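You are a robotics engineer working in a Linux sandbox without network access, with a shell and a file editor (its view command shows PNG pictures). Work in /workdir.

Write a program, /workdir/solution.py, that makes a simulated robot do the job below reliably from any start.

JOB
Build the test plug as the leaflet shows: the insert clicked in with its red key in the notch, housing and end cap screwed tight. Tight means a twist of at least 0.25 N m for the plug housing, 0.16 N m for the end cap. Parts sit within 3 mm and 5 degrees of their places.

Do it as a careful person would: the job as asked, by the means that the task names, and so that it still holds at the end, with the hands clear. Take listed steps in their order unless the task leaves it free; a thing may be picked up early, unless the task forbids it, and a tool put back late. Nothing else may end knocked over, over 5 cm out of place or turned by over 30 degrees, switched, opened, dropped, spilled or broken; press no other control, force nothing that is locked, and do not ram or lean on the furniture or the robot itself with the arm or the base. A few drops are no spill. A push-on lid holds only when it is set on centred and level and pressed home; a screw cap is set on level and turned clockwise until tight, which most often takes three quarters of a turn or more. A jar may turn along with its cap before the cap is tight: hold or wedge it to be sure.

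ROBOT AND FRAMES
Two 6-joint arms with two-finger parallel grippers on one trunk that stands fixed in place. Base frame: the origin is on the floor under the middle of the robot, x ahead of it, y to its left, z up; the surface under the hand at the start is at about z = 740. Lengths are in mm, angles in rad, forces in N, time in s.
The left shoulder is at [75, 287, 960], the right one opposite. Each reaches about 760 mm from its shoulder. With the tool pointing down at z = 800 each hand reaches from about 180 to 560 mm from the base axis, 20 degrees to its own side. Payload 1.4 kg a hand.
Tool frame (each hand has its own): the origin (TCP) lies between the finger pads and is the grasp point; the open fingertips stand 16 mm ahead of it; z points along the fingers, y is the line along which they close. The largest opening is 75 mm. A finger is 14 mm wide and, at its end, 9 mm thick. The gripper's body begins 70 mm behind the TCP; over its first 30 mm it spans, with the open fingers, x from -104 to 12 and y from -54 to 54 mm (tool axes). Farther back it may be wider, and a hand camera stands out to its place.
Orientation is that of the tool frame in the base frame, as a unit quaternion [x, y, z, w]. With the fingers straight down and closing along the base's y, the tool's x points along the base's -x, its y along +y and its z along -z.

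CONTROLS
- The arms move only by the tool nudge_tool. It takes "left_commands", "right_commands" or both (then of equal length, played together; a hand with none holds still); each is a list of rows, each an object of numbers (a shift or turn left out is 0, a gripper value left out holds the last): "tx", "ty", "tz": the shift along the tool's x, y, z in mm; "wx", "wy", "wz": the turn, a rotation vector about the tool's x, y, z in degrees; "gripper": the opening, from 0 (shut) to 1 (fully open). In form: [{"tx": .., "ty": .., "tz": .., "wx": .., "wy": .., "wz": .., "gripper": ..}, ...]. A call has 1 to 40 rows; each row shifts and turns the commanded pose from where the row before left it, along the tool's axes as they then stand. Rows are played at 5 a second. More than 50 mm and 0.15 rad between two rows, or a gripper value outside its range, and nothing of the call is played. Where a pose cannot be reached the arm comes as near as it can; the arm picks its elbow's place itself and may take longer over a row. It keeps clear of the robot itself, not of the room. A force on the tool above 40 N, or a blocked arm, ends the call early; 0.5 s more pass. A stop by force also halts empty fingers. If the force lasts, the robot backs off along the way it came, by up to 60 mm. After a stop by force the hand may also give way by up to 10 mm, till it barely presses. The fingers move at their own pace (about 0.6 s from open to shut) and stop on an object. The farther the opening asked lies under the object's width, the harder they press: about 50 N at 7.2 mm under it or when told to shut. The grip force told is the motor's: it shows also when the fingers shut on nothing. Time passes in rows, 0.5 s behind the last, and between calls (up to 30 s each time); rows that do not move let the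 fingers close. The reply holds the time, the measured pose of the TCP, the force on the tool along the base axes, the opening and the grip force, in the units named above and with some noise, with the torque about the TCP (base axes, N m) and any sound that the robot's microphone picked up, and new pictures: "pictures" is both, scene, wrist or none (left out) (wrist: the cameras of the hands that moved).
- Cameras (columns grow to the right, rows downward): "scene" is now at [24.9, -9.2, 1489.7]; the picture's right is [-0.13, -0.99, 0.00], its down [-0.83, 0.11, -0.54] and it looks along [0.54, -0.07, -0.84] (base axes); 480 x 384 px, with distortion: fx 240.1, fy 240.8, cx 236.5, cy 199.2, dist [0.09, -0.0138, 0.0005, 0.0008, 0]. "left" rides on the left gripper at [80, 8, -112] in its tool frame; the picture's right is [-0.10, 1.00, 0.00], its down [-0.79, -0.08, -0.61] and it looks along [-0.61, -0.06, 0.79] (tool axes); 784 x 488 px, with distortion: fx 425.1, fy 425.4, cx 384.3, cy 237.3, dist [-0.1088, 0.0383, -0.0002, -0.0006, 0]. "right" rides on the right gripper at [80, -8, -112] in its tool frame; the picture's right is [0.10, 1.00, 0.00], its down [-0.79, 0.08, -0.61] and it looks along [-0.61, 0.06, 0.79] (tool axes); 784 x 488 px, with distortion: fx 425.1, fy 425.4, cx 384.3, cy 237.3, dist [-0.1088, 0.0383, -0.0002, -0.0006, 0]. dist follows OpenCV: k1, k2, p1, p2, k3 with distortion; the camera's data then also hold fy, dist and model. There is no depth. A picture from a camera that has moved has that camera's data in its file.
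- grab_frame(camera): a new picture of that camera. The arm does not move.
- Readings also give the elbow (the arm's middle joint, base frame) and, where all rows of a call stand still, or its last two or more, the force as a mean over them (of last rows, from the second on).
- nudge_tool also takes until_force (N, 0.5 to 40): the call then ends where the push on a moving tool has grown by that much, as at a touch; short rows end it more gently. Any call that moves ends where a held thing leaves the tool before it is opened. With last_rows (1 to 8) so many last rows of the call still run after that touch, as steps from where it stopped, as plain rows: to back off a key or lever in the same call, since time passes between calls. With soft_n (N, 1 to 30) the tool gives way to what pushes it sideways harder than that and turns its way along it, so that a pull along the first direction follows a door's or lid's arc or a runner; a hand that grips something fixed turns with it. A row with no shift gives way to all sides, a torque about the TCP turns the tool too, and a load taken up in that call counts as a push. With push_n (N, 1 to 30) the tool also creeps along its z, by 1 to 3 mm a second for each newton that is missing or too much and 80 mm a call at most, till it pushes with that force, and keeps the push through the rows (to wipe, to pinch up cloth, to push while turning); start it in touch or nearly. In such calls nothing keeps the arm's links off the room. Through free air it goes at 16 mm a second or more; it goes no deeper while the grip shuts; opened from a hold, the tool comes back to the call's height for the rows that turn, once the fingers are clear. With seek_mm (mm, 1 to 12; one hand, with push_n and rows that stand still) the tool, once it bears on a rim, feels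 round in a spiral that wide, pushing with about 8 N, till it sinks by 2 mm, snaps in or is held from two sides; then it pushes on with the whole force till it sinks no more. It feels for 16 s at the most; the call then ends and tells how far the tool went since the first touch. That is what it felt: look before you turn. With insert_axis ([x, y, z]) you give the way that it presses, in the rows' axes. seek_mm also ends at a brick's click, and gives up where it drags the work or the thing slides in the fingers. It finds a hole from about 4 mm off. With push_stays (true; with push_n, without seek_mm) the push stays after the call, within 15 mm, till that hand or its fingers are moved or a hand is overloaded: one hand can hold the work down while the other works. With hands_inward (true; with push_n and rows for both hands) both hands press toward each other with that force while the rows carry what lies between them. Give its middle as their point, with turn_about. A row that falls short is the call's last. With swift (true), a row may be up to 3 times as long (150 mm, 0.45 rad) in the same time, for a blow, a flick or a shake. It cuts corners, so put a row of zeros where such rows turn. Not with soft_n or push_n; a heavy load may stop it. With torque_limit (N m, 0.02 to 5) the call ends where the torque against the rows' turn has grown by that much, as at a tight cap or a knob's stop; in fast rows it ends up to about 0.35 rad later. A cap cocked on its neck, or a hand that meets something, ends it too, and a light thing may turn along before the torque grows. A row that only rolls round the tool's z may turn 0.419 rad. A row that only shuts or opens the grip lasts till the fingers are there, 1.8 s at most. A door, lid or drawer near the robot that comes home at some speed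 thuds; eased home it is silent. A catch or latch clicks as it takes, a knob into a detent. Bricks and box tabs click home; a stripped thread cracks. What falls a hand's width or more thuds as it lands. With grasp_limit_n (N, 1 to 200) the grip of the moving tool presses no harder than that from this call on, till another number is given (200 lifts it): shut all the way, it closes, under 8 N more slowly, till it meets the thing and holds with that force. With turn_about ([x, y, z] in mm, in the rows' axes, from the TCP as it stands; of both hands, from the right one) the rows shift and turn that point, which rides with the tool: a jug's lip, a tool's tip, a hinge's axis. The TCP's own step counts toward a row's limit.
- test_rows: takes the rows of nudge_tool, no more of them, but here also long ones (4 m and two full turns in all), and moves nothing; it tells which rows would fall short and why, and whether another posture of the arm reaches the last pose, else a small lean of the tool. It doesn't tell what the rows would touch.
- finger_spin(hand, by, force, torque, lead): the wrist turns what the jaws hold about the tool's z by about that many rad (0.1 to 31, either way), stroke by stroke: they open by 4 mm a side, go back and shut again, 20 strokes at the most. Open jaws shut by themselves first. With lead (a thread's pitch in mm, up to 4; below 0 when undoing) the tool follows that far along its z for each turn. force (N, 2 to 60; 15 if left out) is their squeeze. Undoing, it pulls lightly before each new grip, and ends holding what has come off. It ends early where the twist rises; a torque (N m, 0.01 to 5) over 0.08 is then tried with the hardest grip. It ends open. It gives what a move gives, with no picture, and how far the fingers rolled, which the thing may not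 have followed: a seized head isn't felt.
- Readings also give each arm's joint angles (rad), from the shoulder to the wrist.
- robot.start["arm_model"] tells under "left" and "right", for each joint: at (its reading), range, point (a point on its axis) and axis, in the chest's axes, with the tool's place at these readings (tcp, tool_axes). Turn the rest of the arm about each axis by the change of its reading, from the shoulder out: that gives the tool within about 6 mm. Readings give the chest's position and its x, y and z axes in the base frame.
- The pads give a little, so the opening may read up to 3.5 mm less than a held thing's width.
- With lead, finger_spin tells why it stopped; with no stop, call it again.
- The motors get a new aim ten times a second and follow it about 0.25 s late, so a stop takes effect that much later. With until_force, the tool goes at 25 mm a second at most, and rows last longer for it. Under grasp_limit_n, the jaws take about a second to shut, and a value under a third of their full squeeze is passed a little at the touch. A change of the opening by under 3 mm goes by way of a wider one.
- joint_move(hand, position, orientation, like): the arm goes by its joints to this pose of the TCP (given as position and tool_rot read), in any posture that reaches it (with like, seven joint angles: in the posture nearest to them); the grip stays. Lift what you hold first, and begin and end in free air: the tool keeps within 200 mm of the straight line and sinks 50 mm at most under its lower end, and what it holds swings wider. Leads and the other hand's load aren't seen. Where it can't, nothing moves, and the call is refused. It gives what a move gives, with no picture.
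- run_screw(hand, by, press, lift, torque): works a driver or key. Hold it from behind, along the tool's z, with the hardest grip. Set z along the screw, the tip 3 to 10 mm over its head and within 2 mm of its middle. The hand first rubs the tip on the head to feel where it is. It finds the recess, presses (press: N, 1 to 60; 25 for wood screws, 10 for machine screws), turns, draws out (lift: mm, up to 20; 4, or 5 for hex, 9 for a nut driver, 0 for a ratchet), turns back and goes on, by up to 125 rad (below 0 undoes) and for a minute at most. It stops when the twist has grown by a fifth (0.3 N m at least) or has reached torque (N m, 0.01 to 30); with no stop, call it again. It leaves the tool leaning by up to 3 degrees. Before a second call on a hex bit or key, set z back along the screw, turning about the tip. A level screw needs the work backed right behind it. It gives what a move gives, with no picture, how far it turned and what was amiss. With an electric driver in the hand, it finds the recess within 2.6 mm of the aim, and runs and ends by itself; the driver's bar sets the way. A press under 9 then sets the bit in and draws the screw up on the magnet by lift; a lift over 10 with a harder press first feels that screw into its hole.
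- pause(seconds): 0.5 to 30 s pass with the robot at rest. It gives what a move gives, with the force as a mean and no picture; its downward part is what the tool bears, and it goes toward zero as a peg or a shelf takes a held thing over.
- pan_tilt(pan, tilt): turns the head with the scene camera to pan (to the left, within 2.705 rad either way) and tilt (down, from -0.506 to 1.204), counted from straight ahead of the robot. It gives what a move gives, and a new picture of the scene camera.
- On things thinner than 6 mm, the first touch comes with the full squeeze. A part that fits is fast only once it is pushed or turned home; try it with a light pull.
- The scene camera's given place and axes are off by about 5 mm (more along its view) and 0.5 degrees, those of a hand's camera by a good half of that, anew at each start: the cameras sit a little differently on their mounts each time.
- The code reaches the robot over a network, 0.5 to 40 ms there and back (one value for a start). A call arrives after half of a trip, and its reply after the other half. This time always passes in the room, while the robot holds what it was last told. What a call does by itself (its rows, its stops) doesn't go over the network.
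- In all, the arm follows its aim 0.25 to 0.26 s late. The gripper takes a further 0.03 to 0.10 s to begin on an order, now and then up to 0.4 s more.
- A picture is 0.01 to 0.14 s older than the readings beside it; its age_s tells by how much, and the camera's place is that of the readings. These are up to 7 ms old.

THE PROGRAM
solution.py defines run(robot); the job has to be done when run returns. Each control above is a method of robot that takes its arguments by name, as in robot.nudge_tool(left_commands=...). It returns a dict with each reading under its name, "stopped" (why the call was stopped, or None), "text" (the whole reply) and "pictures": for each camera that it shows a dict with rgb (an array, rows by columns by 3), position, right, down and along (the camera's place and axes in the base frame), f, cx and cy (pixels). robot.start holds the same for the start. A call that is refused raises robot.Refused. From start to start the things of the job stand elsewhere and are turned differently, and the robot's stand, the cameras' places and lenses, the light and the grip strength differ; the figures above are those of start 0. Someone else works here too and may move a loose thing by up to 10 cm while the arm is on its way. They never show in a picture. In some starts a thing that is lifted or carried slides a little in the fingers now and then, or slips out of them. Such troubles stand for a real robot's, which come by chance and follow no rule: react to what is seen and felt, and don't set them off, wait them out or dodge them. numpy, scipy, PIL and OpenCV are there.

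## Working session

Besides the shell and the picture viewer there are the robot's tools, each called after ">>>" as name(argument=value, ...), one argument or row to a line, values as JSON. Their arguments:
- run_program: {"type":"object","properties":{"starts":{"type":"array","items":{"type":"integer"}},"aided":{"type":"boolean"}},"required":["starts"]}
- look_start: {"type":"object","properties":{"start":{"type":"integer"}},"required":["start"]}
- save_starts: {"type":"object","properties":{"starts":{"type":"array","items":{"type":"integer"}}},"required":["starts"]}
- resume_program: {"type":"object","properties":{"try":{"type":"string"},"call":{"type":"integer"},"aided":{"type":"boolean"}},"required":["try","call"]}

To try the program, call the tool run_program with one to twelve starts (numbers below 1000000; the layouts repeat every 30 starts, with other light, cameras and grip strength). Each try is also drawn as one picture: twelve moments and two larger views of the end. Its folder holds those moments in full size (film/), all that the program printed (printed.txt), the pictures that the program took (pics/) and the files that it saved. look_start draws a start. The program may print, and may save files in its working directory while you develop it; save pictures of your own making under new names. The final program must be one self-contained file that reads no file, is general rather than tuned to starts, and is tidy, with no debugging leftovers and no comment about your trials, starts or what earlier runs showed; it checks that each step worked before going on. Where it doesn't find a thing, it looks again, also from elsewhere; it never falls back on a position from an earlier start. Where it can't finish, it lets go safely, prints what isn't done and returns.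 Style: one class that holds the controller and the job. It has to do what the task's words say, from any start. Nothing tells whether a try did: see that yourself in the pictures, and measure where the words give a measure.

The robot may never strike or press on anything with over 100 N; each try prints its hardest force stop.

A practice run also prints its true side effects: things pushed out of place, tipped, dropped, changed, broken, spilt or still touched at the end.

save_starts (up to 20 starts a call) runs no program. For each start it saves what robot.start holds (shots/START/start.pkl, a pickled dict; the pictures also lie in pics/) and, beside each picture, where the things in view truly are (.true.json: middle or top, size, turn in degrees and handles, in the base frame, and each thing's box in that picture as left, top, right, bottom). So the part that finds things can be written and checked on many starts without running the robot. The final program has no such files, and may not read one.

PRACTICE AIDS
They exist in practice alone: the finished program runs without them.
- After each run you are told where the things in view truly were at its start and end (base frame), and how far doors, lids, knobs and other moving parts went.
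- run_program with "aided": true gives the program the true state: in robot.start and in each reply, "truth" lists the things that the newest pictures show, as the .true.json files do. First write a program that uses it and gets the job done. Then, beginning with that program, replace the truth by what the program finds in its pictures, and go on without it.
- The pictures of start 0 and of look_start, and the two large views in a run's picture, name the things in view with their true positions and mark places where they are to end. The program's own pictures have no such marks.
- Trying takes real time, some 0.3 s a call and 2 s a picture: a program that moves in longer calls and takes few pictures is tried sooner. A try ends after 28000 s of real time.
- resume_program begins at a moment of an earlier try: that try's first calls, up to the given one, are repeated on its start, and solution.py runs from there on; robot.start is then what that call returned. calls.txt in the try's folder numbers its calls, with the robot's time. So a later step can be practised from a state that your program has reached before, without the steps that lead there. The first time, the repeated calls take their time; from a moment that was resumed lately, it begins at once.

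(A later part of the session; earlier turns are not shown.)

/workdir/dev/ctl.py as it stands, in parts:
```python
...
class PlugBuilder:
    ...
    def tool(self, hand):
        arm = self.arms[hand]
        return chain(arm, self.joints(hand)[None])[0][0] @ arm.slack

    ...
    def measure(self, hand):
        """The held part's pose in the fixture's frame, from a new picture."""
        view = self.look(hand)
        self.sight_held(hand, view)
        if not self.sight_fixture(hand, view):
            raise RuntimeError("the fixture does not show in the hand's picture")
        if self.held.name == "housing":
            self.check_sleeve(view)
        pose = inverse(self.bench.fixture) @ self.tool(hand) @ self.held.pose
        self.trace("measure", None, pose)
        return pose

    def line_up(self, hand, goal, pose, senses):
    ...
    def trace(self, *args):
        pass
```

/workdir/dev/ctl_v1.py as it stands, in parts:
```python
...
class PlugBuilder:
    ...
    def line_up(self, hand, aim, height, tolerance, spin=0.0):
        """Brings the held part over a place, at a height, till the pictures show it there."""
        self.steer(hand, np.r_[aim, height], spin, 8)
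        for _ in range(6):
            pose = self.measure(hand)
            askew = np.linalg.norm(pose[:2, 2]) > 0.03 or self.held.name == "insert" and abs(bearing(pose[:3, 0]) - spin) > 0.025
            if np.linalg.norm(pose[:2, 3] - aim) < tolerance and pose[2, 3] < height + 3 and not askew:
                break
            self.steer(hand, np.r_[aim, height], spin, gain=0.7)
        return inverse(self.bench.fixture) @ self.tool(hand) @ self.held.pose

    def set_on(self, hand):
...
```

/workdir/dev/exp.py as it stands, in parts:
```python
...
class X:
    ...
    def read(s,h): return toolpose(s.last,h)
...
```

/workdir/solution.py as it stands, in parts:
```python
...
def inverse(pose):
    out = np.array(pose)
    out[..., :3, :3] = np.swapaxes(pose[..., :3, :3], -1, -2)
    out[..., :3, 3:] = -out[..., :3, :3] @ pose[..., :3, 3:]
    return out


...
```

```bash
cd /workdir && sed -n 700,1037p solution.py; cat dev/build.py
```

```text
        if images[name] is grey:
            around = mean_at(view, grey * free, poses, drum(radius + 6, 0.4 * height, 0.6 * height))
            rating *= 0.3 + 0.7 * mean_at(view, holes * free, poses, drum(3.5, height - 2, height, 3))
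            rating *= 0.3 + around if name == "housing" else 1.2 - around
        for place in shunned.get(name, ()):
            rating[np.linalg.norm(poses[:, :2, 3] - place[:2], axis=1) < 25] = 0
        if name in known and images[name] is grey:
            rating[np.linalg.norm(poses[:, :2, 3] - middle_of(name, known[name])[:2], axis=1) < 25] *= 2.5
        best = np.argmax(weight * rating)
        spots[name] = poses[best], rating[best]
        outline = project(view, apply(inverse(view.pose) @ poses[best], drum(radius + 5, 0, height + 5)))
        free = np.minimum(free, cv2.fillConvexPoly(np.ones_like(free), cv2.convexHull(np.int32(outline.round())), 0.3))
    return spots


def hide_scenery(view, fixture, leaflet, height):
    to_camera = inverse(view.pose)
    hide(view, apply(to_camera @ fixture, grid_of((-50, 50), (-65, 65), (-FOOT, PLATE))), 1)
    hide(view, apply(to_camera @ fixture, grid_of((-30, 30), (-36, 36), (PLATE, BLOCK))), 1)
    hide(view, apply(to_camera @ fixture, drum(22, BLOCK, height)), 1)
    hide(view, apply(to_camera @ leaflet, on_sheet([(y, z) for y in (-218, 0, 218) for z in (-8, 150, 310)])), 1)


# The parts, seen from nearby

TWINS = {"housing": "sleeve", "sleeve": "housing"}


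def find_spin(view, pose):
    """Turns the insert's pose about its axis till the key and the wire loops lie on their colours.

    Returns that pose, and how well the yellow loop then shows.
    """
    maps, arc = colour_maps(view), np.linspace(-0.3, np.pi + 0.3, 11)
    loop = np.stack([5 + 0 * arc, 3 * np.cos(arc), 45.5 + 3 * np.sin(arc)], axis=1)
    yellow, black, white = (apply(frame(rotvec=np.radians(angle) * UP), loop) for angle in (-30, 90, 210))
    key = np.vstack([grid_of([13.3], (-0.8, 0, 0.8), range(25, 38, 2)), grid_of((14, 15.5), (-1.2, 1.2), (17, 20, 22.5))])
    poses = pose @ frame(rotvec=np.radians(np.arange(0, 360, 0.5))[:, None] * UP)
    eyes, ratings = (inverse(poses) @ view.pose)[:, :3, 3], []
    for image, points, weight in ((share(maps.red, 0, 0.7), key, 2 * share(unit(eyes * (1, 1, 0))[:, 0], -0.5, -0.1)),
                                  (share(maps.orange - np.abs(maps.red), 0.05, 0.5), yellow, 1),
                                  (share(maps.blue, 0.6, 0.1), np.vstack([black, white]), 0.7)):
        image = cv2.GaussianBlur(image * (view.hidden == 0), (0, 0), 1.3)
        ratings.append(weight * sample(image, pixels_of(view, apply(poses, points))).mean(axis=1))
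    best = sum(ratings).argmax()
    return poses[best], ratings[1][best]


def cap_is_reversed(views, pose):
    """Whether the cap lies end for end to a pose. Its open end shows as a bright rim round a darker inside."""
    height = SIZES["cap"][1]
    facings = [unit(eye_of(view, pose) - height / 2 * UP)[2] for view in views]
    best = np.argmax(np.abs(facings))
    view, end = views[best], height * (facings[best] > 0)
    circles = np.array([circle_edge(radius, end, ANY)[:, :3] for radius in (6, 8, 10, 13.5, 14.5)])
    grey = sample(view.rgb.mean(axis=-1), pixels_of(view, apply(pose, circles))) + 1
    return abs(facings[best]) > 0.3 and (np.median(grey[:3].mean(axis=0) / grey[3:].max(axis=0)) < 0.87) == (end > 0)


def lacks_sleeve(view, fixture):
    """Whether the blue top of the insert shows where the sleeve's near wall should cover it."""
    wall = np.vstack([circle_edge(SIZES["sleeve"][0], SEATS["sleeve"] + z, ANY)[:, :3] for z in (2, 3.5, 5)])
    pixels = pixels_of(view, apply(fixture, wall[wall[:, :2] @ unit(eye_of(view, fixture)[:2]) > 10]))
    free = sample(np.float32(view.hidden), pixels, 1) == 0
    return free.mean() > 0.25 and np.median(sample(colour_maps(view).blue, pixels)[free]) > 0.44


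def end_for_end(views, name, pose, length):
    """The pose of a part that fits the pictures when its first so many millimetres are turned end for end."""
    pose = pose @ frame(length * UP, (np.pi, 0, 0))
    return fit(views, outline_of(name), pose, pose, (8, 8, 4, 0.1, 0.1, 0.1), SIZES[name][1] / 2).pose


def best_of(fits, views, name):
    """The best fit of a part, with what its outline does not tell: the insert's spin and wired end, the cap's open end."""
    best = max(fits, key=lambda result: result.merit)
    if name == "insert":
        best.pose, loop = find_spin(views[0], best.pose)
        other, other_loop = find_spin(views[0], end_for_end(views, name, best.pose, 40))
        if best.pose[2, 2] < 0.8 and other_loop > loop + 0.3:
            best.pose = other
    if name == "cap" and cap_is_reversed(views, best.pose):
        best.pose = end_for_end(views, name, best.pose, SIZES[name][1])
    return best


def resting_poses(name):
    """The ways in which a part can rest, in groups: standing, leaning on a low edge, lying, and the ways of its own."""
    own = {"ring": [(0.7, 16), (1.15, 24)], "cap": [(np.pi, 1)], "housing": [(np.pi / 2 + 0.22, 24), (np.pi, 1)]}
    groups = []
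    for lean, count in [(0, 1), (0.28, 8), (np.pi / 2, 24)] + own.get(name, []):
        pose = frame(rotvec=(0, lean, 0)) @ frame(-SIZES[name][1] / 2 * UP)
        turns = np.outer(np.arange(count) * 2 * np.pi / count, UP)
        groups.append(frame(-hull_of(name, pose)[:, 2].min() * UP, turns) @ pose)
    return groups


def greyness(views, name, pose):
    """How far the pictures bear out that a grey part has no colour; 1 for the other parts."""
    points = drum(0.6 * SIZES[name][0], 0.3 * SIZES[name][1], 0.7 * SIZES[name][1])
    tint = np.mean([mean_at(view, colour_maps(view).tint, pose[None], points)[0] for view in views])
    return share(tint, 1, 0.22) if name in TWINS else 1


def recognise(view, name, places):
    """The best fit of a part that rests, in any way, at one of these places on the bench."""
    outline, blurred, sharp, middle = outline_of(name), slopes(view, 4), slopes(view, 2), places.mean(axis=0)
    fine, fits = grid_of((-1.5, 0, 1.5), (-1.5, 0, 1.5), [0]), []
    for group in resting_poses(name):
        found = []
        for rest in group:
            pose = frame(middle) @ rest
            rough = match_shifts(view, pose, outline(eye_of(view, pose))[::2], places - middle, blurred)
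            for index in peaks(rough, places, 4, 6):
                pose = frame(places[index]) @ rest
                ratings = match_shifts(view, pose, outline(eye_of(view, pose)), fine, sharp)
                found.append((ratings.max(), frame(fine[ratings.argmax()]) @ pose))
        for _, pose in sorted(found, key=lambda pair: -pair[0])[:3]:
            fits.append(fit([view], outline, pose, pose, (10, 10, 4, 0.1, 0.1, 0.1), SIZES[name][1] / 2))
            fits[-1].merit *= (1 if fits[-1].pose[2, 2] > 0.8 else 0.87) * greyness([view], name, fits[-1].pose)
        if max(result.merit for result in fits) > 0.74 and len(fits) > 3:
            break
    return best_of(fits, [view], name)


def plug_drums(built):
    """The plug, as far as it is built, as drums on the fixture's axis: (radius, top)."""
    return [(21, FLANGE), (17, RIM)] + [(SIZES[name][0], z + SIZES[name][1]) for name, z in built.items()]


def relief(points, built):
    """The height of the bench, the fixture or the plug under points in the fixture's frame, a little within their edges."""
    x, y = np.abs(points[..., 0]) + 2, np.abs(points[..., 1]) + 2
    steps = [((x < 50) & (y < 65), PLATE), ((x < 30) & (y < 36), BLOCK)]
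    steps += [(np.hypot(points[..., 0], points[..., 1]) + 2 < radius, top) for radius, top in plug_drums(built)]
    return np.max([np.where(over, top, -FOOT) for over, top in steps], axis=0)


def leans_all_round(count):
    """Turns that spread a part's axis evenly over all directions, from upright to upside down."""
    lean, azimuth = np.arccos(np.linspace(1, -1, count)), 2.4 * np.arange(count)
    return frame(rotvec=azimuth[:, None] * UP) @ frame(rotvec=np.outer(lean, (0, 1, 0)))


def find_fallen(views, name, fixture, built):
    """The best fit, in several pictures at once, of a part that has caught on the plug or lies anyhow round it."""
    (radius, height), outline = SIZES[name], outline_of(name)
    far, near = np.arange(-88, 89, 4.0), np.arange(-8, 9, 4.0)
    ground, column = grid_of(far, far, [0]), grid_of(near, near, SEATS[name] + height / 2 + np.arange(0, 45, 3))
    gradients, found = [slopes(view, 3.5) for view in views], []
    for lean in leans_all_round(300)[:150 if name in ("ring", "sleeve") else None] @ frame(-height / 2 * UP):
        hull = apply(lean, np.vstack([drum(radius, 0, height, 16), drum(radius, height / 3, 2 * height / 3, 8)]))
        places = ground + UP * (relief(ground[:, None] + hull, built) - hull[:, 2]).max(axis=1, keepdims=True)
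        places = np.vstack([places, column]) if lean[2, 2] > 0.6 else places
        pose, shifts = fixture @ frame(BLOCK * UP) @ lean, (places - BLOCK * UP) @ fixture[:3, :3].T
        ratings = sum(match_shifts(view, pose, outline(eye_of(view, pose))[::3], shifts, gradient)
                      for view, gradient in zip(views, gradients))
        found += [(ratings[index], frame(places[index]) @ lean) for index in peaks(ratings, places, 3, 10)]
    fits, poses = [], [frame((SEATS[name] + rise) * UP) for rise in (0, 8)]
    poses += [pose for _, pose in sorted(found, key=lambda pair: -pair[0])]
    while poses and len(fits) < 18:
        pose = poses.pop(0)
        poses = [other for other in poses
                 if np.linalg.norm(middle_of(name, other) - middle_of(name, pose)) > 7 or other[:3, 2] @ pose[:3, 2] < 0.94]
        for reaches in ((10, 5, 3), (5, 3, 2, 2)):
            shown = outline_at_fixture(name, pose, built)
            result = fit(views, shown, fixture @ pose, fixture @ pose, (6, 6, 6, 0.15, 0.15, 0.15), height / 2, reaches)
            pose = inverse(fixture) @ result.pose
        counts = np.sum([[len(rows(eye_of(view, result.pose))) for rows in (shown, outline)] for view in views], axis=0)
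        sunk = in_fixture(apply(pose, drum(radius - 2.5, 2, height - 2)), built).mean()
        result.merit *= min(1, 0.35 + counts[0] / counts[1]) * (1 - sunk) * greyness(views, name, result.pose)
        fits.append(result)
    return best_of(fits, views, name)


# Room for the hands

DOWN = np.diag([-1.0, 1.0, -1.0, 1.0])
AZIMUTHS = np.radians(np.arange(0, 360, 15))
TILTS = np.radians((4.8 * np.arange(75) + 180) % 360 - 180)


def pointing(azimuth, tilt):
    """The tool with its camera looking along the azimuth, and its fingers tilted that way from straight down."""
    azimuth, tilt = (np.asarray(angle, float)[..., None] for angle in (azimuth, tilt))
    return frame(rotvec=azimuth * UP) @ frame(rotvec=tilt * (0, -1, 0)) @ DOWN


def raised(pose, height):
    return frame(np.asarray(height, float)[..., None] * UP) @ pose


def block(pose, x, y, low, high, radius=0.0):
    """An obstacle: a box of half widths x and y, grown sideways by a radius."""
    return inverse(pose @ frame((0, 0, (low + high) / 2))), np.array([x, y, (high - low) / 2]), radius


def clearance(points, obstacles):
    """The distance of each point from the nearest obstacle."""
    nearest = np.full(points.shape[:-1], 1e3, np.float32)
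    for to_local, half, radius in obstacles:
        local = points @ np.float32(to_local[:3, :3].T) + np.float32(to_local[:3, 3])
        x, y, z = np.moveaxis(np.abs(local) - np.float32(half), -1, 0)
        side = np.hypot(np.maximum(x, 0), np.maximum(y, 0)) + np.minimum(np.maximum(x, y), 0) - np.float32(radius)
        nearest = np.minimum(nearest, np.hypot(np.maximum(side, 0), np.maximum(z, 0)) + np.minimum(np.maximum(side, z), 0))
    return nearest


def hand_balls(opening):
    """Balls (x, y, z, radius) in the tool's axes that fill the fingers, the gripper's body and the camera."""
    finger = [(5.2, 0, 16, 0), (-5.3, 0, 16, 0), (6, 3, 16, 0), (-5, 3, 16, 0), (6, 5, 2, 0), (-8, 5, 2, 1), (-17, 1, 3, 1),
              (6, 8, -12, 1), (-12, 8, -12, 2), (-30, 2, -12, 2), (9, 12, -30, 3), (-18, 12, -30, 3), (-45, 4, -29, 3),
              (13, 18, -52, 5), (-20, 18, -52, 5), (-62, 8, -50, 5)]
    fingers = [(x, side * (y + opening / 2), z, radius) for x, y, z, radius in finger for side in (-1, 1)]
    body = [(x, y, -80, 14) for x in (-94, -70, -46, -22, 2) for y in (-44, -15, 15, 44)]
    camera = [(80, -8, -112, 15), (80, 8, -112, 15), (55, 0, -116, 18), (28, 0, -120, 20)]
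    return np.array(fingers + body + camera + [(-44, 0, -125, 58), (-44, 0, -170, 55)], float)


def cheapest_way(cost, level):
    """The flat indices of the cheapest way through a grid of stages and levels, which begins and ends at a level."""
    index = np.arange(cost.size).reshape(cost.shape)
    moves = [(index[:, :-1], index[:, 1:]), (index[:, 1:], index[:, :-1]), (index[:-1], index[1:]),
             (index[:-1, :-1], index[1:, 1:]), (index[:-1, 1:], index[1:, :-1])]
    starts, ends = (np.concatenate([part.ravel() for part in side]) for side in zip(*moves))
    graph = csr_matrix((cost.ravel()[ends], (starts, ends)), shape=(cost.size, cost.size))
    before, way = dijkstra(graph, indices=index[0, level], return_predecessors=True)[1], [index[-1, level]]
    while before[way[0]] >= 0:
        way.insert(0, before[way[0]])
    return way


# The job

HANDS = ("left", "right")
MOUNTS = {"left": frame((79.92, 7.87, -112.06), (-0.496, -0.5474, 1.6015)),
          "right": frame((80.08, -7.96, -111.48), (-0.5335, -0.4835, 1.4155))}
FOLDED = np.array([-1.0, -0.25, 1.75, 1.25, 1.57, 0.0])
SLOP = np.array([0.016, 0.025, 0.038, 0.028, 0.022, 0.022])
BODY = [block(frame(), 168, 430, 790, 910)] + [block(frame((60, y, 0)), 0, 0, 0, 1000, 90) for y in (-300, 300)]
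WIDE = 75.0
PITCH = 1.5
BEYOND = 3.0
HOVER = 27.0
NEAR, FAR = 42.0, 110.0


# For each part, in the leaflet's order. It is held at grip above its foot, with the fingertips no lower than tips.
# The other heights are those of its foot in the fixture's frame: it is lined up at the gate to within play, has gone on
# when it is below past, and is let go at rest. A fit shows it if it beats score.
PARTS = {
    "ring": SimpleNamespace(grip=5.2, tips=-10.5, gate=78.0, play=0.9, past=71.4, rest=65.5, score=0.42, torque=0),
    "insert": SimpleNamespace(grip=34.5, tips=23.7, gate=78.0, play=0.7, past=66.0, rest=57.5, score=0.45, torque=0),
    "sleeve": SimpleNamespace(grip=13.0, tips=0.0, gate=102.0, play=0.45, past=90.7, rest=87.7, score=0.63, torque=0),
    "housing": SimpleNamespace(grip=24.0, tips=0.0, gate=114.0, play=0.9, past=71.4, rest=69.4, score=0.63, torque=0.5),
    "cap": SimpleNamespace(grip=12.0, tips=0.0, gate=130.0, play=0.8, past=122.0, rest=118.0, score=0.5, torque=0.4),
}


def grasps(name):
    """Tool poses in a part's frame, by azimuth and tilt, that hold it across its axis.

    The flat grasps that reach farthest are set higher, to keep the hand's camera off the bench.
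    """
    rise = {"ring": 3 * (np.cos(TILTS) - 1), "insert": 5 * np.minimum(np.abs(TILTS), 0.45)}.get(
        name, np.interp(np.degrees(np.abs(TILTS)), (50, 57, 63, 70), (0, 4.5, 4.5, 0)))
    return raised(pointing(AZIMUTHS[:, None], TILTS), PARTS[name].grip + rise) @ frame((0, 0, -10))


def width_of(name):
    return 2 * SIZES[name][0]


def fingertips(name):
    return hand_balls(width_of(name))[:8, :3]


def fingertips_on(held):
    """How far above a held part's foot the fingertips reach."""
    return apply(inverse(held.pose), fingertips(held.name))[:, 2].min()


def upright(pose):
    """The pose turned by the shortest way till its z points up."""
    lean = np.cross(pose[:3, 2], UP)
    return frame(pose[:3, 3], unit(lean) * np.arccos(np.clip(pose[2, 2], -1, 1))) @ frame(rotvec=turn_of(pose))


def sits(pose, height):
    """Whether a pose in the fixture's frame is on its axis, upright, and at this height."""
    return pose is not None and np.linalg.norm(pose[:3, 3] - height * UP) < 2.4 and pose[2, 2] > np.cos(0.07)


def is_plain(pose, span):
    """Whether a part was found standing, and near where it was expected, so that one picture will do."""
    return span == NEAR and pose[2, 2] > 0.92


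def alike(name, pose, other):
    """Whether two poses of a part agree in place and direction."""
    along = pose[:3, 2] @ other[:3, 2]
    return (np.linalg.norm(middle_of(name, pose) - middle_of(name, other)) < 15
            and (abs(along) if name in ("ring", "sleeve") else along) > 0.85)


def eased(length, last):
    """Marks from 0 to length, at most 1 apart, that gather speed and slow down again to steps of last."""
    for count in itertools.count(1):
        index = np.minimum(np.arange(count), 30)
        steps = np.minimum(last * np.minimum(2.0 ** index, 1.3 ** index[::-1]), 1)
        if steps.sum() >= length:
            return np.r_[0, np.cumsum(steps)] * length / steps.sum()


def rows_along(arm, path, pace, finish):
    """Rows that lead through a list of true joint angles, by at most pace (mm) each and by finish at the end."""
    fine = np.vstack([np.linspace(a, b, 8, endpoint=False) for a, b in zip(path, path[1:])] + [path[-1]])
    poses = chain(arm, fine)[0]
    gaps = gap_between(poses[:-1], poses[1:])
    length = np.r_[0, np.cumsum(np.maximum(np.linalg.norm(gaps[:, :3], axis=1) / pace,
                                           np.linalg.norm(gaps[:, 3:], axis=1) / min(0.135, pace / 100)) + 1e-9)]
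    marks = eased(length[-1], finish / pace)
    poses = chain(arm, np.stack([np.interp(marks, length, angles) for angles in (fine - arm.errors).T], axis=1))[0]
    steps = inverse(poses[:-1]) @ poses[1:]
    return [dict(zip(("tx", "ty", "tz", "wx", "wy", "wz"), row.tolist()))
            for row in np.hstack([steps[:, :3, 3], np.degrees(turn_of(steps))])]


def partway(start, end, part):
    """The poses at a part (or parts) of the straight way from one pose to another."""
    step = np.asarray(part)[..., None] * gap_between(start, end)
    return frame(start[:3, 3] + step[..., :3], step[..., 3:]) @ frame(rotvec=turn_of(start))


def cheapest(cost):
    return np.unravel_index(np.argmin(cost), cost.shape)


"""joins the modules into one file: build.py [target]"""
import re,sys,ast
HEAD='''"""Builds the test plug on its fixture: sealing ring, insert, sleeve, housing and end cap, in the leaflet's order.

The head camera finds the fixture and the loose parts roughly. A hand camera then fits their outlines, and measures
each held part against the fixture, so that it is lined up by sight before it is set on.
Lengths are in mm and angles in rad. A pose is a 4 x 4 matrix, in the base frame unless said otherwise.
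"""
import itertools
'''
TITLES={'arm':'The arms','scene':'The bench, seen from afar','near':'The parts, seen from nearby','room':'Room for the hands','ctl':'The job'}
out=HEAD
for m in ('vis','arm','scene','near','room','ctl'):
    s=open(f'/workdir/dev/{m}.py').read()
    s=re.sub(r'^(from \w+ import \*|import itertools)\n','',s,flags=re.M)
    s=re.sub(r'^ +self\.trace\(.*\n','',s,flags=re.M).replace('\n    def trace(self, *args):\n        pass\n','')
    out+=(f'\n\n# {TITLES[m]}\n\n' if m in TITLES else '')+s.strip('\n')+'\n'
out+='\n\ndef run(robot):\n    PlugBuilder(robot).build()\n'
out=re.sub(r'(\n# [^\n]*\n)\n(def )',r'\1\n\n\2',out) if False else out
tree=ast.parse(out)
names=[n.name for n in ast.walk(tree) if isinstance(n,ast.FunctionDef)]+[t.id for n in tree.body if isinstance(n,ast.Assign) for x in n.targets for t in ast.walk(x) if isinstance(t,ast.Name)]
print('unused:',[n for n in names if len(re.findall(r'\b'+n+r'\b',out))<2],'lines',out.count('\n'),'longest',max(map(len,out.split('\n'))))
open(sys.argv[1] if sys.argv[1:] else '/workdir/final.py','w').write(out)
```

```bash
cd /workdir && python3 - <<'E'
p='/workdir/dev/ctl.py'; s=open(p).read()
old='''        pose = inverse(self.bench.fixture) @ self.tool(hand) @ self.held.pose
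        self.trace("measure", None, pose)
        return pose
'''
assert s.count(old)==1
open(p,'w').write(s.replace(old,'        return inverse(self.bench.fixture) @ self.tool(hand) @ self.held.pose\n'))
E
python3 dev/build.py /workdir/solution.py && diff dev/safety_4.py solution.py; cp solution.py dev/safety_5.py; python3 -m py_compile solution.py && rm -rf __pycache__
```

```text
unused: ['run', '__init__'] lines 1983 longest 124
1694,1695c1694
<         pose = inverse(self.bench.fixture) @ self.tool(hand) @ self.held.pose
<         return pose
---
>         return inverse(self.bench.fixture) @ self.tool(hand) @ self.held.pose
```

>>> run_program(
  starts=[372,373,374,375,376,377,378,379,380,381,382,383],
)

```text
start 372: the program ran to its end; ended at 750 s after 270 calls; force stops 0; side effects: none; picture: runs/070_start372/film.png
truly, at the start (base frame, mm): sealing ring middle [529.0, -191.0, 757.0], turned -130.0 degrees; spacer sleeve middle [534.0, -59.0, 751.0], turned 179.0 degrees; contact insert middle [522.0, 34.0, 765.0], turned 95.0 degrees; plug housing middle [416.0, -275.0, 777.0], turned -53.0 degrees; end cap middle [412.0, -176.0, 750.0], turned 33.0 degrees; peg board middle [529.0, -191.0, 747.0], turned -130.0 degrees
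truly, at the end (base frame, mm): sealing ring middle [424.0, -71.0, 804.0], turned 5.0 degrees; contact insert middle [423.0, -70.0, 817.0], turned -135.0 degrees; plug housing middle [424.0, -71.0, 837.0], turned -155.0 degrees; end cap middle [424.0, -71.0, 866.0], turned 48.0 degrees; terminal block middle [322.0, -756.0, 753.0], turned -140.0 degrees; bench bin middle [354.0, -792.0, 782.0], turned -135.0 degrees

start 373: the program ran to its end; ended at 750 s after 267 calls; force stops 0; side effects: none; picture: runs/070_start373/film.png
truly, at the start (base frame, mm): sealing ring middle [500.0, -178.0, 757.0], turned -135.0 degrees; spacer sleeve middle [450.0, -152.0, 751.0], turned 159.0 degrees; contact insert middle [340.0, -57.0, 765.0], turned -40.0 degrees; plug housing middle [685.0, -8.0, 771.0], turned -138.0 degrees; end cap middle [359.0, -278.0, 754.0], turned -54.0 degrees; peg board middle [500.0, -178.0, 747.0], turned -135.0 degrees; leaflet middle [550.0, -402.0, 873.0], turned -140.0 degrees
truly, at the end (base frame, mm): sealing ring middle [389.0, -106.0, 804.0], turned -1.0 degrees; spacer sleeve middle [389.0, -106.0, 841.0], turned -67.0 degrees; contact insert middle [388.0, -105.0, 817.0], turned -138.0 degrees; plug housing middle [389.0, -106.0, 837.0], turned -17.0 degrees; end cap middle [389.0, -106.0, 866.0], turned 64.0 degrees; terminal block middle [286.0, -791.0, 753.0], turned -140.0 degrees; leaflet middle [550.0, -402.0, 873.0], turned -140.0 degrees; bench bin middle [318.0, -827.0, 782.0], turned -135.0 degrees

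start 374: the program ran to its end; ended at 815 s after 289 calls; force stops 0; side effects: none; picture: runs/070_start374/film.png
truly, at the start (base frame, mm): sealing ring middle [577.0, -3.0, 757.0], turned -141.0 degrees; spacer sleeve middle [439.0, -196.0, 751.0], turned -140.0 degrees; contact insert middle [691.0, 222.0, 765.0], turned -64.0 degrees; plug housing middle [501.0, 229.0, 771.0], turned 151.0 degrees; end cap middle [624.0, 154.0, 750.0], turned -98.0 degrees; peg board middle [577.0, -3.0, 747.0], turned -141.0 degrees
truly, at the end (base frame, mm): sealing ring middle [460.0, 107.0, 804.0], turned 173.0 degrees; plug housing middle [460.0, 106.0, 837.0], turned 125.0 degrees; end cap middle [460.0, 106.0, 866.0], turned -144.0 degrees; terminal block middle [357.0, -579.0, 753.0], turned -140.0 degrees; bench bin middle [389.0, -615.0, 782.0], turned -135.0 degrees; terminal block middle [421.0, -651.0, 753.0], turned -130.0 degrees

start 375: the program ran to its end; ended at 820 s after 287 calls; force stops 0; side effects: none; picture: runs/070_start375/film.png
truly, at the start (base frame, mm): sealing ring middle [423.0, -123.0, 757.0], turned -136.0 degrees; spacer sleeve middle [602.0, -20.0, 751.0], turned -177.0 degrees; contact insert middle [569.0, 36.0, 765.0], turned 167.0 degrees; plug housing middle [471.0, 87.0, 771.0], turned -2.0 degrees; end cap middle [350.0, -256.0, 754.0], turned -154.0 degrees; peg board middle [423.0, -123.0, 747.0], turned -136.0 degrees; leaflet middle [557.0, -263.0, 873.0], turned -137.0 degrees
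truly, at the end (base frame, mm): sealing ring middle [353.0, 0.0, 804.0], turned 0.0 degrees; spacer sleeve middle [354.0, 0.0, 841.0], turned 139.0 degrees; contact insert middle [353.0, 1.0, 817.0], turned -136.0 degrees; plug housing middle [354.0, 0.0, 837.0], turned -59.0 degrees; end cap middle [354.0, 0.0, 866.0], turned 14.0 degrees; terminal block middle [251.0, -685.0, 753.0], turned -140.0 degrees; bench bin middle [283.0, -721.0, 782.0], turned -135.0 degrees; terminal block middle [315.0, -757.0, 753.0], turned -130.0 degrees

start 376: the program ran to its end; ended at 753 s after 267 calls; force stops 0; side effects: none; picture: runs/070_start376/film.png
truly, at the start (base frame, mm): sealing ring middle [453.0, -170.0, 757.0], turned -135.0 degrees; spacer sleeve middle [300.0, -189.0, 751.0], turned 95.0 degrees; contact insert middle [518.0, 23.0, 765.0], turned 47.0 degrees; plug housing middle [406.0, 29.0, 771.0], turned -68.0 degrees; end cap middle [344.0, -239.0, 756.0], turned 58.0 degrees; peg board middle [453.0, -170.0, 747.0], turned -135.0 degrees; leaflet middle [558.0, -375.0, 873.0], turned -119.0 degrees
truly, at the end (base frame, mm): sealing ring middle [353.0, -71.0, 804.0], turned 2.0 degrees; spacer sleeve middle [354.0, -71.0, 841.0], turned -39.0 degrees; plug housing middle [354.0, -71.0, 837.0], turned -63.0 degrees; end cap middle [354.0, -71.0, 866.0], turned -168.0 degrees; terminal block middle [251.0, -756.0, 753.0], turned -140.0 degrees; bench bin middle [283.0, -792.0, 782.0], turned -135.0 degrees; leaflet middle [558.0, -375.0, 873.0], turned -119.0 degrees

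start 377: the program ran to its end; ended at 739 s after 260 calls; force stops 0; side effects: none; picture: runs/070_start377/film.png
truly, at the start (base frame, mm): sealing ring middle [523.0, -170.0, 757.0], turned -135.0 degrees; spacer sleeve middle [605.0, -189.0, 751.0], turned -91.0 degrees; contact insert middle [524.0, -78.0, 765.0], turned -73.0 degrees; plug housing middle [352.0, -134.0, 771.0], turned 84.0 degrees; end cap middle [692.0, -28.0, 750.0], turned -24.0 degrees; peg board middle [523.0, -170.0, 747.0], turned -135.0 degrees; leaflet middle [730.0, -262.0, 873.0], turned -131.0 degrees
truly, at the end (base frame, mm): plug housing middle [424.0, -71.0, 837.0], turned 73.0 degrees; end cap middle [424.0, -71.0, 866.0], turned -27.0 degrees; terminal block middle [322.0, -756.0, 753.0], turned -140.0 degrees; bench bin middle [354.0, -792.0, 782.0], turned -135.0 degrees

start 378: the program ran to its end; ended at 726 s after 258 calls; force stops 0; side effects: none; picture: runs/070_start378/film.png
truly, at the start (base frame, mm): sealing ring middle [559.0, 7.0, 757.0], turned -135.0 degrees; spacer sleeve middle [556.0, 151.0, 751.0], turned -24.0 degrees; contact insert middle [466.0, 206.0, 765.0], turned -31.0 degrees; plug housing middle [376.0, -173.0, 771.0], turned 147.0 degrees; end cap middle [494.0, -170.0, 750.0], turned -12.0 degrees; peg board middle [559.0, 7.0, 747.0], turned -135.0 degrees
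truly, at the end (base frame, mm): sealing ring middle [460.0, 106.0, 804.0], turned -165.0 degrees; plug housing middle [460.0, 106.0, 837.0], turned 123.0 degrees; end cap middle [460.0, 106.0, 866.0], turned 47.0 degrees; terminal block middle [357.0, -579.0, 753.0], turned -140.0 degrees; bench bin middle [389.0, -615.0, 782.0], turned -135.0 degrees; terminal block middle [421.0, -651.0, 753.0], turned -130.0 degrees

start 379: the program ran to its end; ended at 675 s after 252 calls; force stops 0; side effects: none; picture: runs/070_start379/film.png
truly, at the start (base frame, mm): sealing ring middle [575.0, 9.0, 757.0], turned -128.0 degrees; spacer sleeve middle [592.0, 84.0, 757.0], turned -143.0 degrees; contact insert middle [348.0, 90.0, 765.0], turned -83.0 degrees; plug housing middle [480.0, -37.0, 775.0], turned 27.0 degrees; end cap middle [366.0, -29.0, 750.0], turned 171.0 degrees; peg board middle [575.0, 9.0, 747.0], turned -128.0 degrees; leaflet middle [625.0, -262.0, 873.0], turned -145.0 degrees
truly, at the end (base frame, mm): sealing ring middle [424.0, 71.0, 804.0], turned -156.0 degrees; plug housing middle [424.0, 71.0, 837.0], turned 16.0 degrees; end cap middle [424.0, 71.0, 866.0], turned 110.0 degrees; terminal block middle [322.0, -614.0, 753.0], turned -140.0 degrees; bench bin middle [354.0, -651.0, 782.0], turned -135.0 degrees; terminal block middle [385.0, -687.0, 753.0], turned -130.0 degrees

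start 380: the program ran to its end; ended at 817 s after 280 calls; force stops 0; side effects: none; picture: runs/070_start380/film.png
truly, at the start (base frame, mm): sealing ring middle [507.0, -7.0, 757.0], turned -140.0 degrees; spacer sleeve middle [327.0, -168.0, 751.0], turned 103.0 degrees; contact insert middle [631.0, 64.0, 771.0], turned -162.0 degrees; plug housing middle [323.0, 7.0, 771.0], turned 61.0 degrees; end cap middle [592.0, 191.0, 750.0], turned -64.0 degrees; peg board middle [507.0, -7.0, 747.0], turned -140.0 degrees; leaflet middle [625.0, -199.0, 873.0], turned -132.0 degrees
truly, at the end (base frame, mm): sealing ring middle [425.0, 71.0, 804.0], turned -170.0 degrees; plug housing middle [424.0, 71.0, 837.0], turned 39.0 degrees; end cap middle [424.0, 71.0, 866.0], turned -107.0 degrees; terminal block middle [322.0, -614.0, 753.0], turned -140.0 degrees; bench bin middle [354.0, -650.0, 782.0], turned -135.0 degrees; terminal block middle [386.0, -687.0, 753.0], turned -130.0 degrees

start 381: the program ran to its end; ended at 659 s after 238 calls; force stops 0; side effects: none; picture: runs/070_start381/film.png
truly, at the start (base frame, mm): sealing ring middle [581.0, -217.0, 757.0], turned -129.0 degrees; spacer sleeve middle [383.0, -337.0, 751.0], turned 167.0 degrees; contact insert middle [537.0, -134.0, 765.0], turned 114.0 degrees; plug housing middle [418.0, -206.0, 771.0], turned 128.0 degrees; end cap middle [521.0, -241.0, 756.0], turned -115.0 degrees; peg board middle [581.0, -217.0, 747.0], turned -129.0 degrees; leaflet middle [687.0, -399.0, 873.0], turned -124.0 degrees
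truly, at the end (base frame, mm): spacer sleeve middle [459.0, -106.0, 841.0], turned -60.0 degrees; contact insert middle [459.0, -105.0, 817.0], turned -138.0 degrees; plug housing middle [460.0, -106.0, 837.0], turned -137.0 degrees; end cap middle [460.0, -106.0, 866.0], turned -162.0 degrees

start 382: the program ran to its end; ended at 915 s after 313 calls; force stops 0; side effects: none; picture: runs/070_start382/film.png
truly, at the start (base frame, mm): sealing ring middle [523.0, 99.0, 757.0], turned -45.0 degrees; spacer sleeve middle [327.0, 149.0, 751.0], turned -69.0 degrees; contact insert middle [513.0, 202.0, 753.0], turned 133.0 degrees; plug housing middle [682.0, -168.0, 771.0], turned 109.0 degrees; end cap middle [480.0, 39.0, 750.0], turned 161.0 degrees; peg board middle [523.0, 99.0, 747.0], turned -45.0 degrees; leaflet middle [609.0, 281.0, 873.0], turned -45.0 degrees
truly, at the end (base frame, mm): sealing ring middle [424.0, 1.0, 804.0], turned 125.0 degrees; plug housing middle [424.0, 0.0, 837.0], turned 114.0 degrees; end cap middle [424.0, 0.0, 866.0], turned -39.0 degrees; insulating tape middle [368.0, 721.0, 749.0], turned -45.0 degrees

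start 383: the program ran to its end; ended at 661 s after 249 calls; force stops 0; side effects: none; picture: runs/070_start383/film.png
truly, at the start (base frame, mm): sealing ring middle [559.0, -205.0, 757.0], turned -135.0 degrees; spacer sleeve middle [394.0, -334.0, 751.0], turned 30.0 degrees; contact insert middle [554.0, -25.0, 765.0], turned -81.0 degrees; plug housing middle [483.0, -379.0, 771.0], turned 44.0 degrees; end cap middle [608.0, -162.0, 756.0], turned -33.0 degrees; peg board middle [559.0, -205.0, 747.0], turned -135.0 degrees
truly, at the end (base frame, mm): spacer sleeve middle [460.0, -106.0, 841.0], turned -135.0 degrees; contact insert middle [459.0, -105.0, 817.0], turned -136.0 degrees; plug housing middle [460.0, -106.0, 837.0], turned 94.0 degrees; end cap middle [460.0, -106.0, 866.0], turned -52.0 degrees
```

>>> run_program(
  starts=[384,385,386,387,388,389,390,391,392],
)

```text
start 384: the program ran to its end; ended at 755 s after 278 calls; force stops 0; side effects: none; picture: runs/071_start384/film.png
truly, at the start (base frame, mm): sealing ring middle [523.0, -28.0, 757.0], turned -135.0 degrees; spacer sleeve middle [648.0, 204.0, 751.0], turned -131.0 degrees; contact insert middle [567.0, 110.0, 765.0], turned 128.0 degrees; plug housing middle [496.0, 131.0, 771.0], turned -39.0 degrees; end cap middle [283.0, -78.0, 750.0], turned 98.0 degrees; peg board middle [523.0, -28.0, 747.0], turned -135.0 degrees; leaflet middle [577.0, -191.0, 873.0], turned -134.0 degrees
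truly, at the end (base frame, mm): sealing ring middle [424.0, 71.0, 804.0], turned 45.0 degrees; plug housing middle [424.0, 71.0, 837.0], turned -97.0 degrees; end cap middle [424.0, 71.0, 866.0], turned 97.0 degrees; terminal block middle [322.0, -614.0, 753.0], turned -140.0 degrees; bench bin middle [354.0, -650.0, 782.0], turned -135.0 degrees; terminal block middle [386.0, -687.0, 753.0], turned -130.0 degrees

start 385: the program ran to its end; ended at 701 s after 250 calls; force stops 0; side effects: none; picture: runs/071_start385/film.png
truly, at the start (base frame, mm): sealing ring middle [488.0, -134.0, 757.0], turned -135.0 degrees; spacer sleeve middle [309.0, -195.0, 751.0], turned -48.0 degrees; contact insert middle [324.0, -83.0, 765.0], turned 142.0 degrees; plug housing middle [465.0, -243.0, 774.0], turned 58.0 degrees; end cap middle [216.0, -229.0, 750.0], turned -32.0 degrees; peg board middle [488.0, -134.0, 747.0], turned -135.0 degrees; leaflet middle [584.0, -371.0, 873.0], turned -125.0 degrees
truly, at the end (base frame, mm): plug housing middle [389.0, -35.0, 837.0], turned -72.0 degrees; end cap middle [389.0, -35.0, 866.0], turned 44.0 degrees; terminal block middle [287.0, -720.0, 753.0], turned -140.0 degrees; bench bin middle [318.0, -757.0, 782.0], turned -135.0 degrees; terminal block middle [350.0, -793.0, 753.0], turned -130.0 degrees

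start 386: the program ran to its end; ended at 774 s after 267 calls; force stops 0; side effects: none; picture: runs/071_start386/film.png
truly, at the start (base frame, mm): sealing ring middle [523.0, -99.0, 757.0], turned -135.0 degrees; spacer sleeve middle [679.0, 79.0, 751.0], turned 24.0 degrees; contact insert middle [449.0, -211.0, 771.0], turned 19.0 degrees; plug housing middle [618.0, 156.0, 771.0], turned 23.0 degrees; end cap middle [344.0, -55.0, 750.0], turned 115.0 degrees; peg board middle [523.0, -99.0, 747.0], turned -135.0 degrees
truly, at the end (base frame, mm): sealing ring middle [424.0, 0.0, 804.0], turned 59.0 degrees; plug housing middle [424.0, 0.0, 837.0], turned -33.0 degrees; end cap middle [424.0, 0.0, 866.0], turned -66.0 degrees; terminal block middle [322.0, -685.0, 753.0], turned -140.0 degrees; bench bin middle [354.0, -721.0, 782.0], turned -135.0 degrees; terminal block middle [386.0, -757.0, 753.0], turned -130.0 degrees

start 387: the program ran to its end; ended at 696 s after 251 calls; force stops 0; side effects: none; picture: runs/071_start387/film.png
truly, at the start (base frame, mm): sealing ring middle [405.0, -134.0, 757.0], turned -136.0 degrees; spacer sleeve middle [421.0, 98.0, 751.0], turned -17.0 degrees; contact insert middle [563.0, 35.0, 765.0], turned 154.0 degrees; plug housing middle [411.0, -243.0, 771.0], turned 103.0 degrees; end cap middle [525.0, -9.0, 754.0], turned -7.0 degrees; terminal block middle [251.0, -685.0, 753.0], turned -140.0 degrees; bench bin middle [283.0, -721.0, 782.0], turned -135.0 degrees; terminal block middle [315.0, -757.0, 753.0], turned -130.0 degrees; peg board middle [405.0, -134.0, 747.0], turned -136.0 degrees
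truly, at the end (base frame, mm): sealing ring middle [354.0, 0.0, 804.0], turned 2.0 degrees; plug housing middle [354.0, 0.0, 837.0], turned 31.0 degrees; end cap middle [354.0, 0.0, 866.0], turned -67.0 degrees; terminal block middle [251.0, -685.0, 753.0], turned -140.0 degrees; bench bin middle [283.0, -721.0, 782.0], turned -135.0 degrees; terminal block middle [315.0, -757.0, 753.0], turned -130.0 degrees

start 388: the program ran to its end; ended at 856 s after 308 calls; force stops 0; side effects: none; picture: runs/071_start388/film.png
truly, at the start (base frame, mm): sealing ring middle [612.0, -77.0, 757.0], turned -140.0 degrees; spacer sleeve middle [433.0, -123.0, 751.0], turned -88.0 degrees; contact insert middle [479.0, -71.0, 765.0], turned 163.0 degrees; plug housing middle [354.0, -20.0, 771.0], turned 1.0 degrees; end cap middle [686.0, -42.0, 756.0], turned 29.0 degrees; peg board middle [612.0, -77.0, 747.0], turned -140.0 degrees
truly, at the end (base frame, mm): sealing ring middle [459.0, 35.0, 804.0], turned -131.0 degrees; plug housing middle [460.0, 35.0, 837.0], turned -42.0 degrees; end cap middle [460.0, 35.0, 866.0], turned 11.0 degrees; terminal block middle [357.0, -650.0, 753.0], turned -140.0 degrees; bench bin middle [389.0, -686.0, 782.0], turned -135.0 degrees; terminal block middle [421.0, -722.0, 753.0], turned -130.0 degrees

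start 389: the program ran to its end; ended at 965 s after 325 calls; force stops 0; side effects: none; picture: runs/071_start389/film.png
truly, at the start (base frame, mm): sealing ring middle [523.0, -28.0, 757.0], turned -135.0 degrees; spacer sleeve middle [571.0, 138.0, 751.0], turned 13.0 degrees; contact insert middle [326.0, -2.0, 765.0], turned -85.0 degrees; plug housing middle [674.0, 25.0, 771.0], turned -75.0 degrees; end cap middle [486.0, 126.0, 750.0], turned -28.0 degrees; peg board middle [523.0, -28.0, 747.0], turned -135.0 degrees
truly, at the end (base frame, mm): sealing ring middle [424.0, 71.0, 804.0], turned 10.0 degrees; plug housing middle [424.0, 71.0, 837.0], turned 49.0 degrees; end cap middle [424.0, 71.0, 866.0], turned 149.0 degrees; terminal block middle [322.0, -614.0, 753.0], turned -140.0 degrees; bench bin middle [354.0, -651.0, 782.0], turned -135.0 degrees; terminal block middle [385.0, -687.0, 753.0], turned -130.0 degrees

start 390: the program ran to its end; ended at 881 s after 299 calls; force stops 0; side effects: none; picture: runs/071_start390/film.png
truly, at the start (base frame, mm): sealing ring middle [604.0, -39.0, 757.0], turned -133.0 degrees; spacer sleeve middle [419.0, -38.0, 751.0], turned 118.0 degrees; contact insert middle [634.0, 113.0, 765.0], turned 165.0 degrees; plug housing middle [380.0, -144.0, 771.0], turned 150.0 degrees; end cap middle [421.0, -227.0, 750.0], turned 65.0 degrees; peg board middle [604.0, -39.0, 747.0], turned -133.0 degrees; leaflet middle [722.0, -181.0, 873.0], turned -129.0 degrees
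truly, at the end (base frame, mm): sealing ring middle [495.0, 71.0, 804.0], turned -103.0 degrees; plug housing middle [495.0, 71.0, 837.0], turned -177.0 degrees; end cap middle [495.0, 71.0, 866.0], turned -12.0 degrees; terminal block middle [393.0, -614.0, 753.0], turned -140.0 degrees; bench bin middle [424.0, -650.0, 782.0], turned -135.0 degrees; terminal block middle [456.0, -687.0, 753.0], turned -130.0 degrees

start 391: the program ran to its end; ended at 702 s after 252 calls; force stops 0; side effects: none; picture: runs/071_start391/film.png
truly, at the start (base frame, mm): sealing ring middle [422.0, -170.0, 757.0], turned -137.0 degrees; spacer sleeve middle [245.0, -207.0, 751.0], turned -64.0 degrees; contact insert middle [398.0, 104.0, 765.0], turned -14.0 degrees; plug housing middle [493.0, -42.0, 776.0], turned -113.0 degrees; end cap middle [337.0, -300.0, 755.0], turned -128.0 degrees; peg board middle [422.0, -170.0, 747.0], turned -137.0 degrees; leaflet middle [500.0, -370.0, 873.0], turned -138.0 degrees
truly, at the end (base frame, mm): spacer sleeve middle [319.0, -36.0, 841.0], turned -19.0 degrees; plug housing middle [318.0, -35.0, 837.0], turned -94.0 degrees; end cap middle [318.0, -35.0, 866.0], turned 125.0 degrees; terminal block middle [216.0, -720.0, 753.0], turned -140.0 degrees; bench bin middle [248.0, -757.0, 782.0], turned -135.0 degrees; leaflet middle [500.0, -370.0, 873.0], turned -138.0 degrees; terminal block middle [279.0, -793.0, 753.0], turned -130.0 degrees

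start 392: the program ran to its end; ended at 849 s after 307 calls; force stops 1, the hardest at 40 N; side effects: none; picture: runs/071_start392/film.png
truly, at the start (base frame, mm): sealing ring middle [523.0, 170.0, 757.0], turned -45.0 degrees; spacer sleeve middle [486.0, 21.0, 751.0], turned -19.0 degrees; contact insert middle [689.0, -73.0, 765.0], turned -172.0 degrees; plug housing middle [412.0, 332.0, 771.0], turned -51.0 degrees; end cap middle [315.0, 101.0, 750.0], turned 65.0 degrees; peg board middle [523.0, 170.0, 747.0], turned -45.0 degrees
truly, at the end (base frame, mm): sealing ring middle [424.0, 71.0, 804.0], turned 138.0 degrees; plug housing middle [424.0, 71.0, 837.0], turned -136.0 degrees; end cap middle [424.0, 71.0, 866.0], turned -162.0 degrees
```

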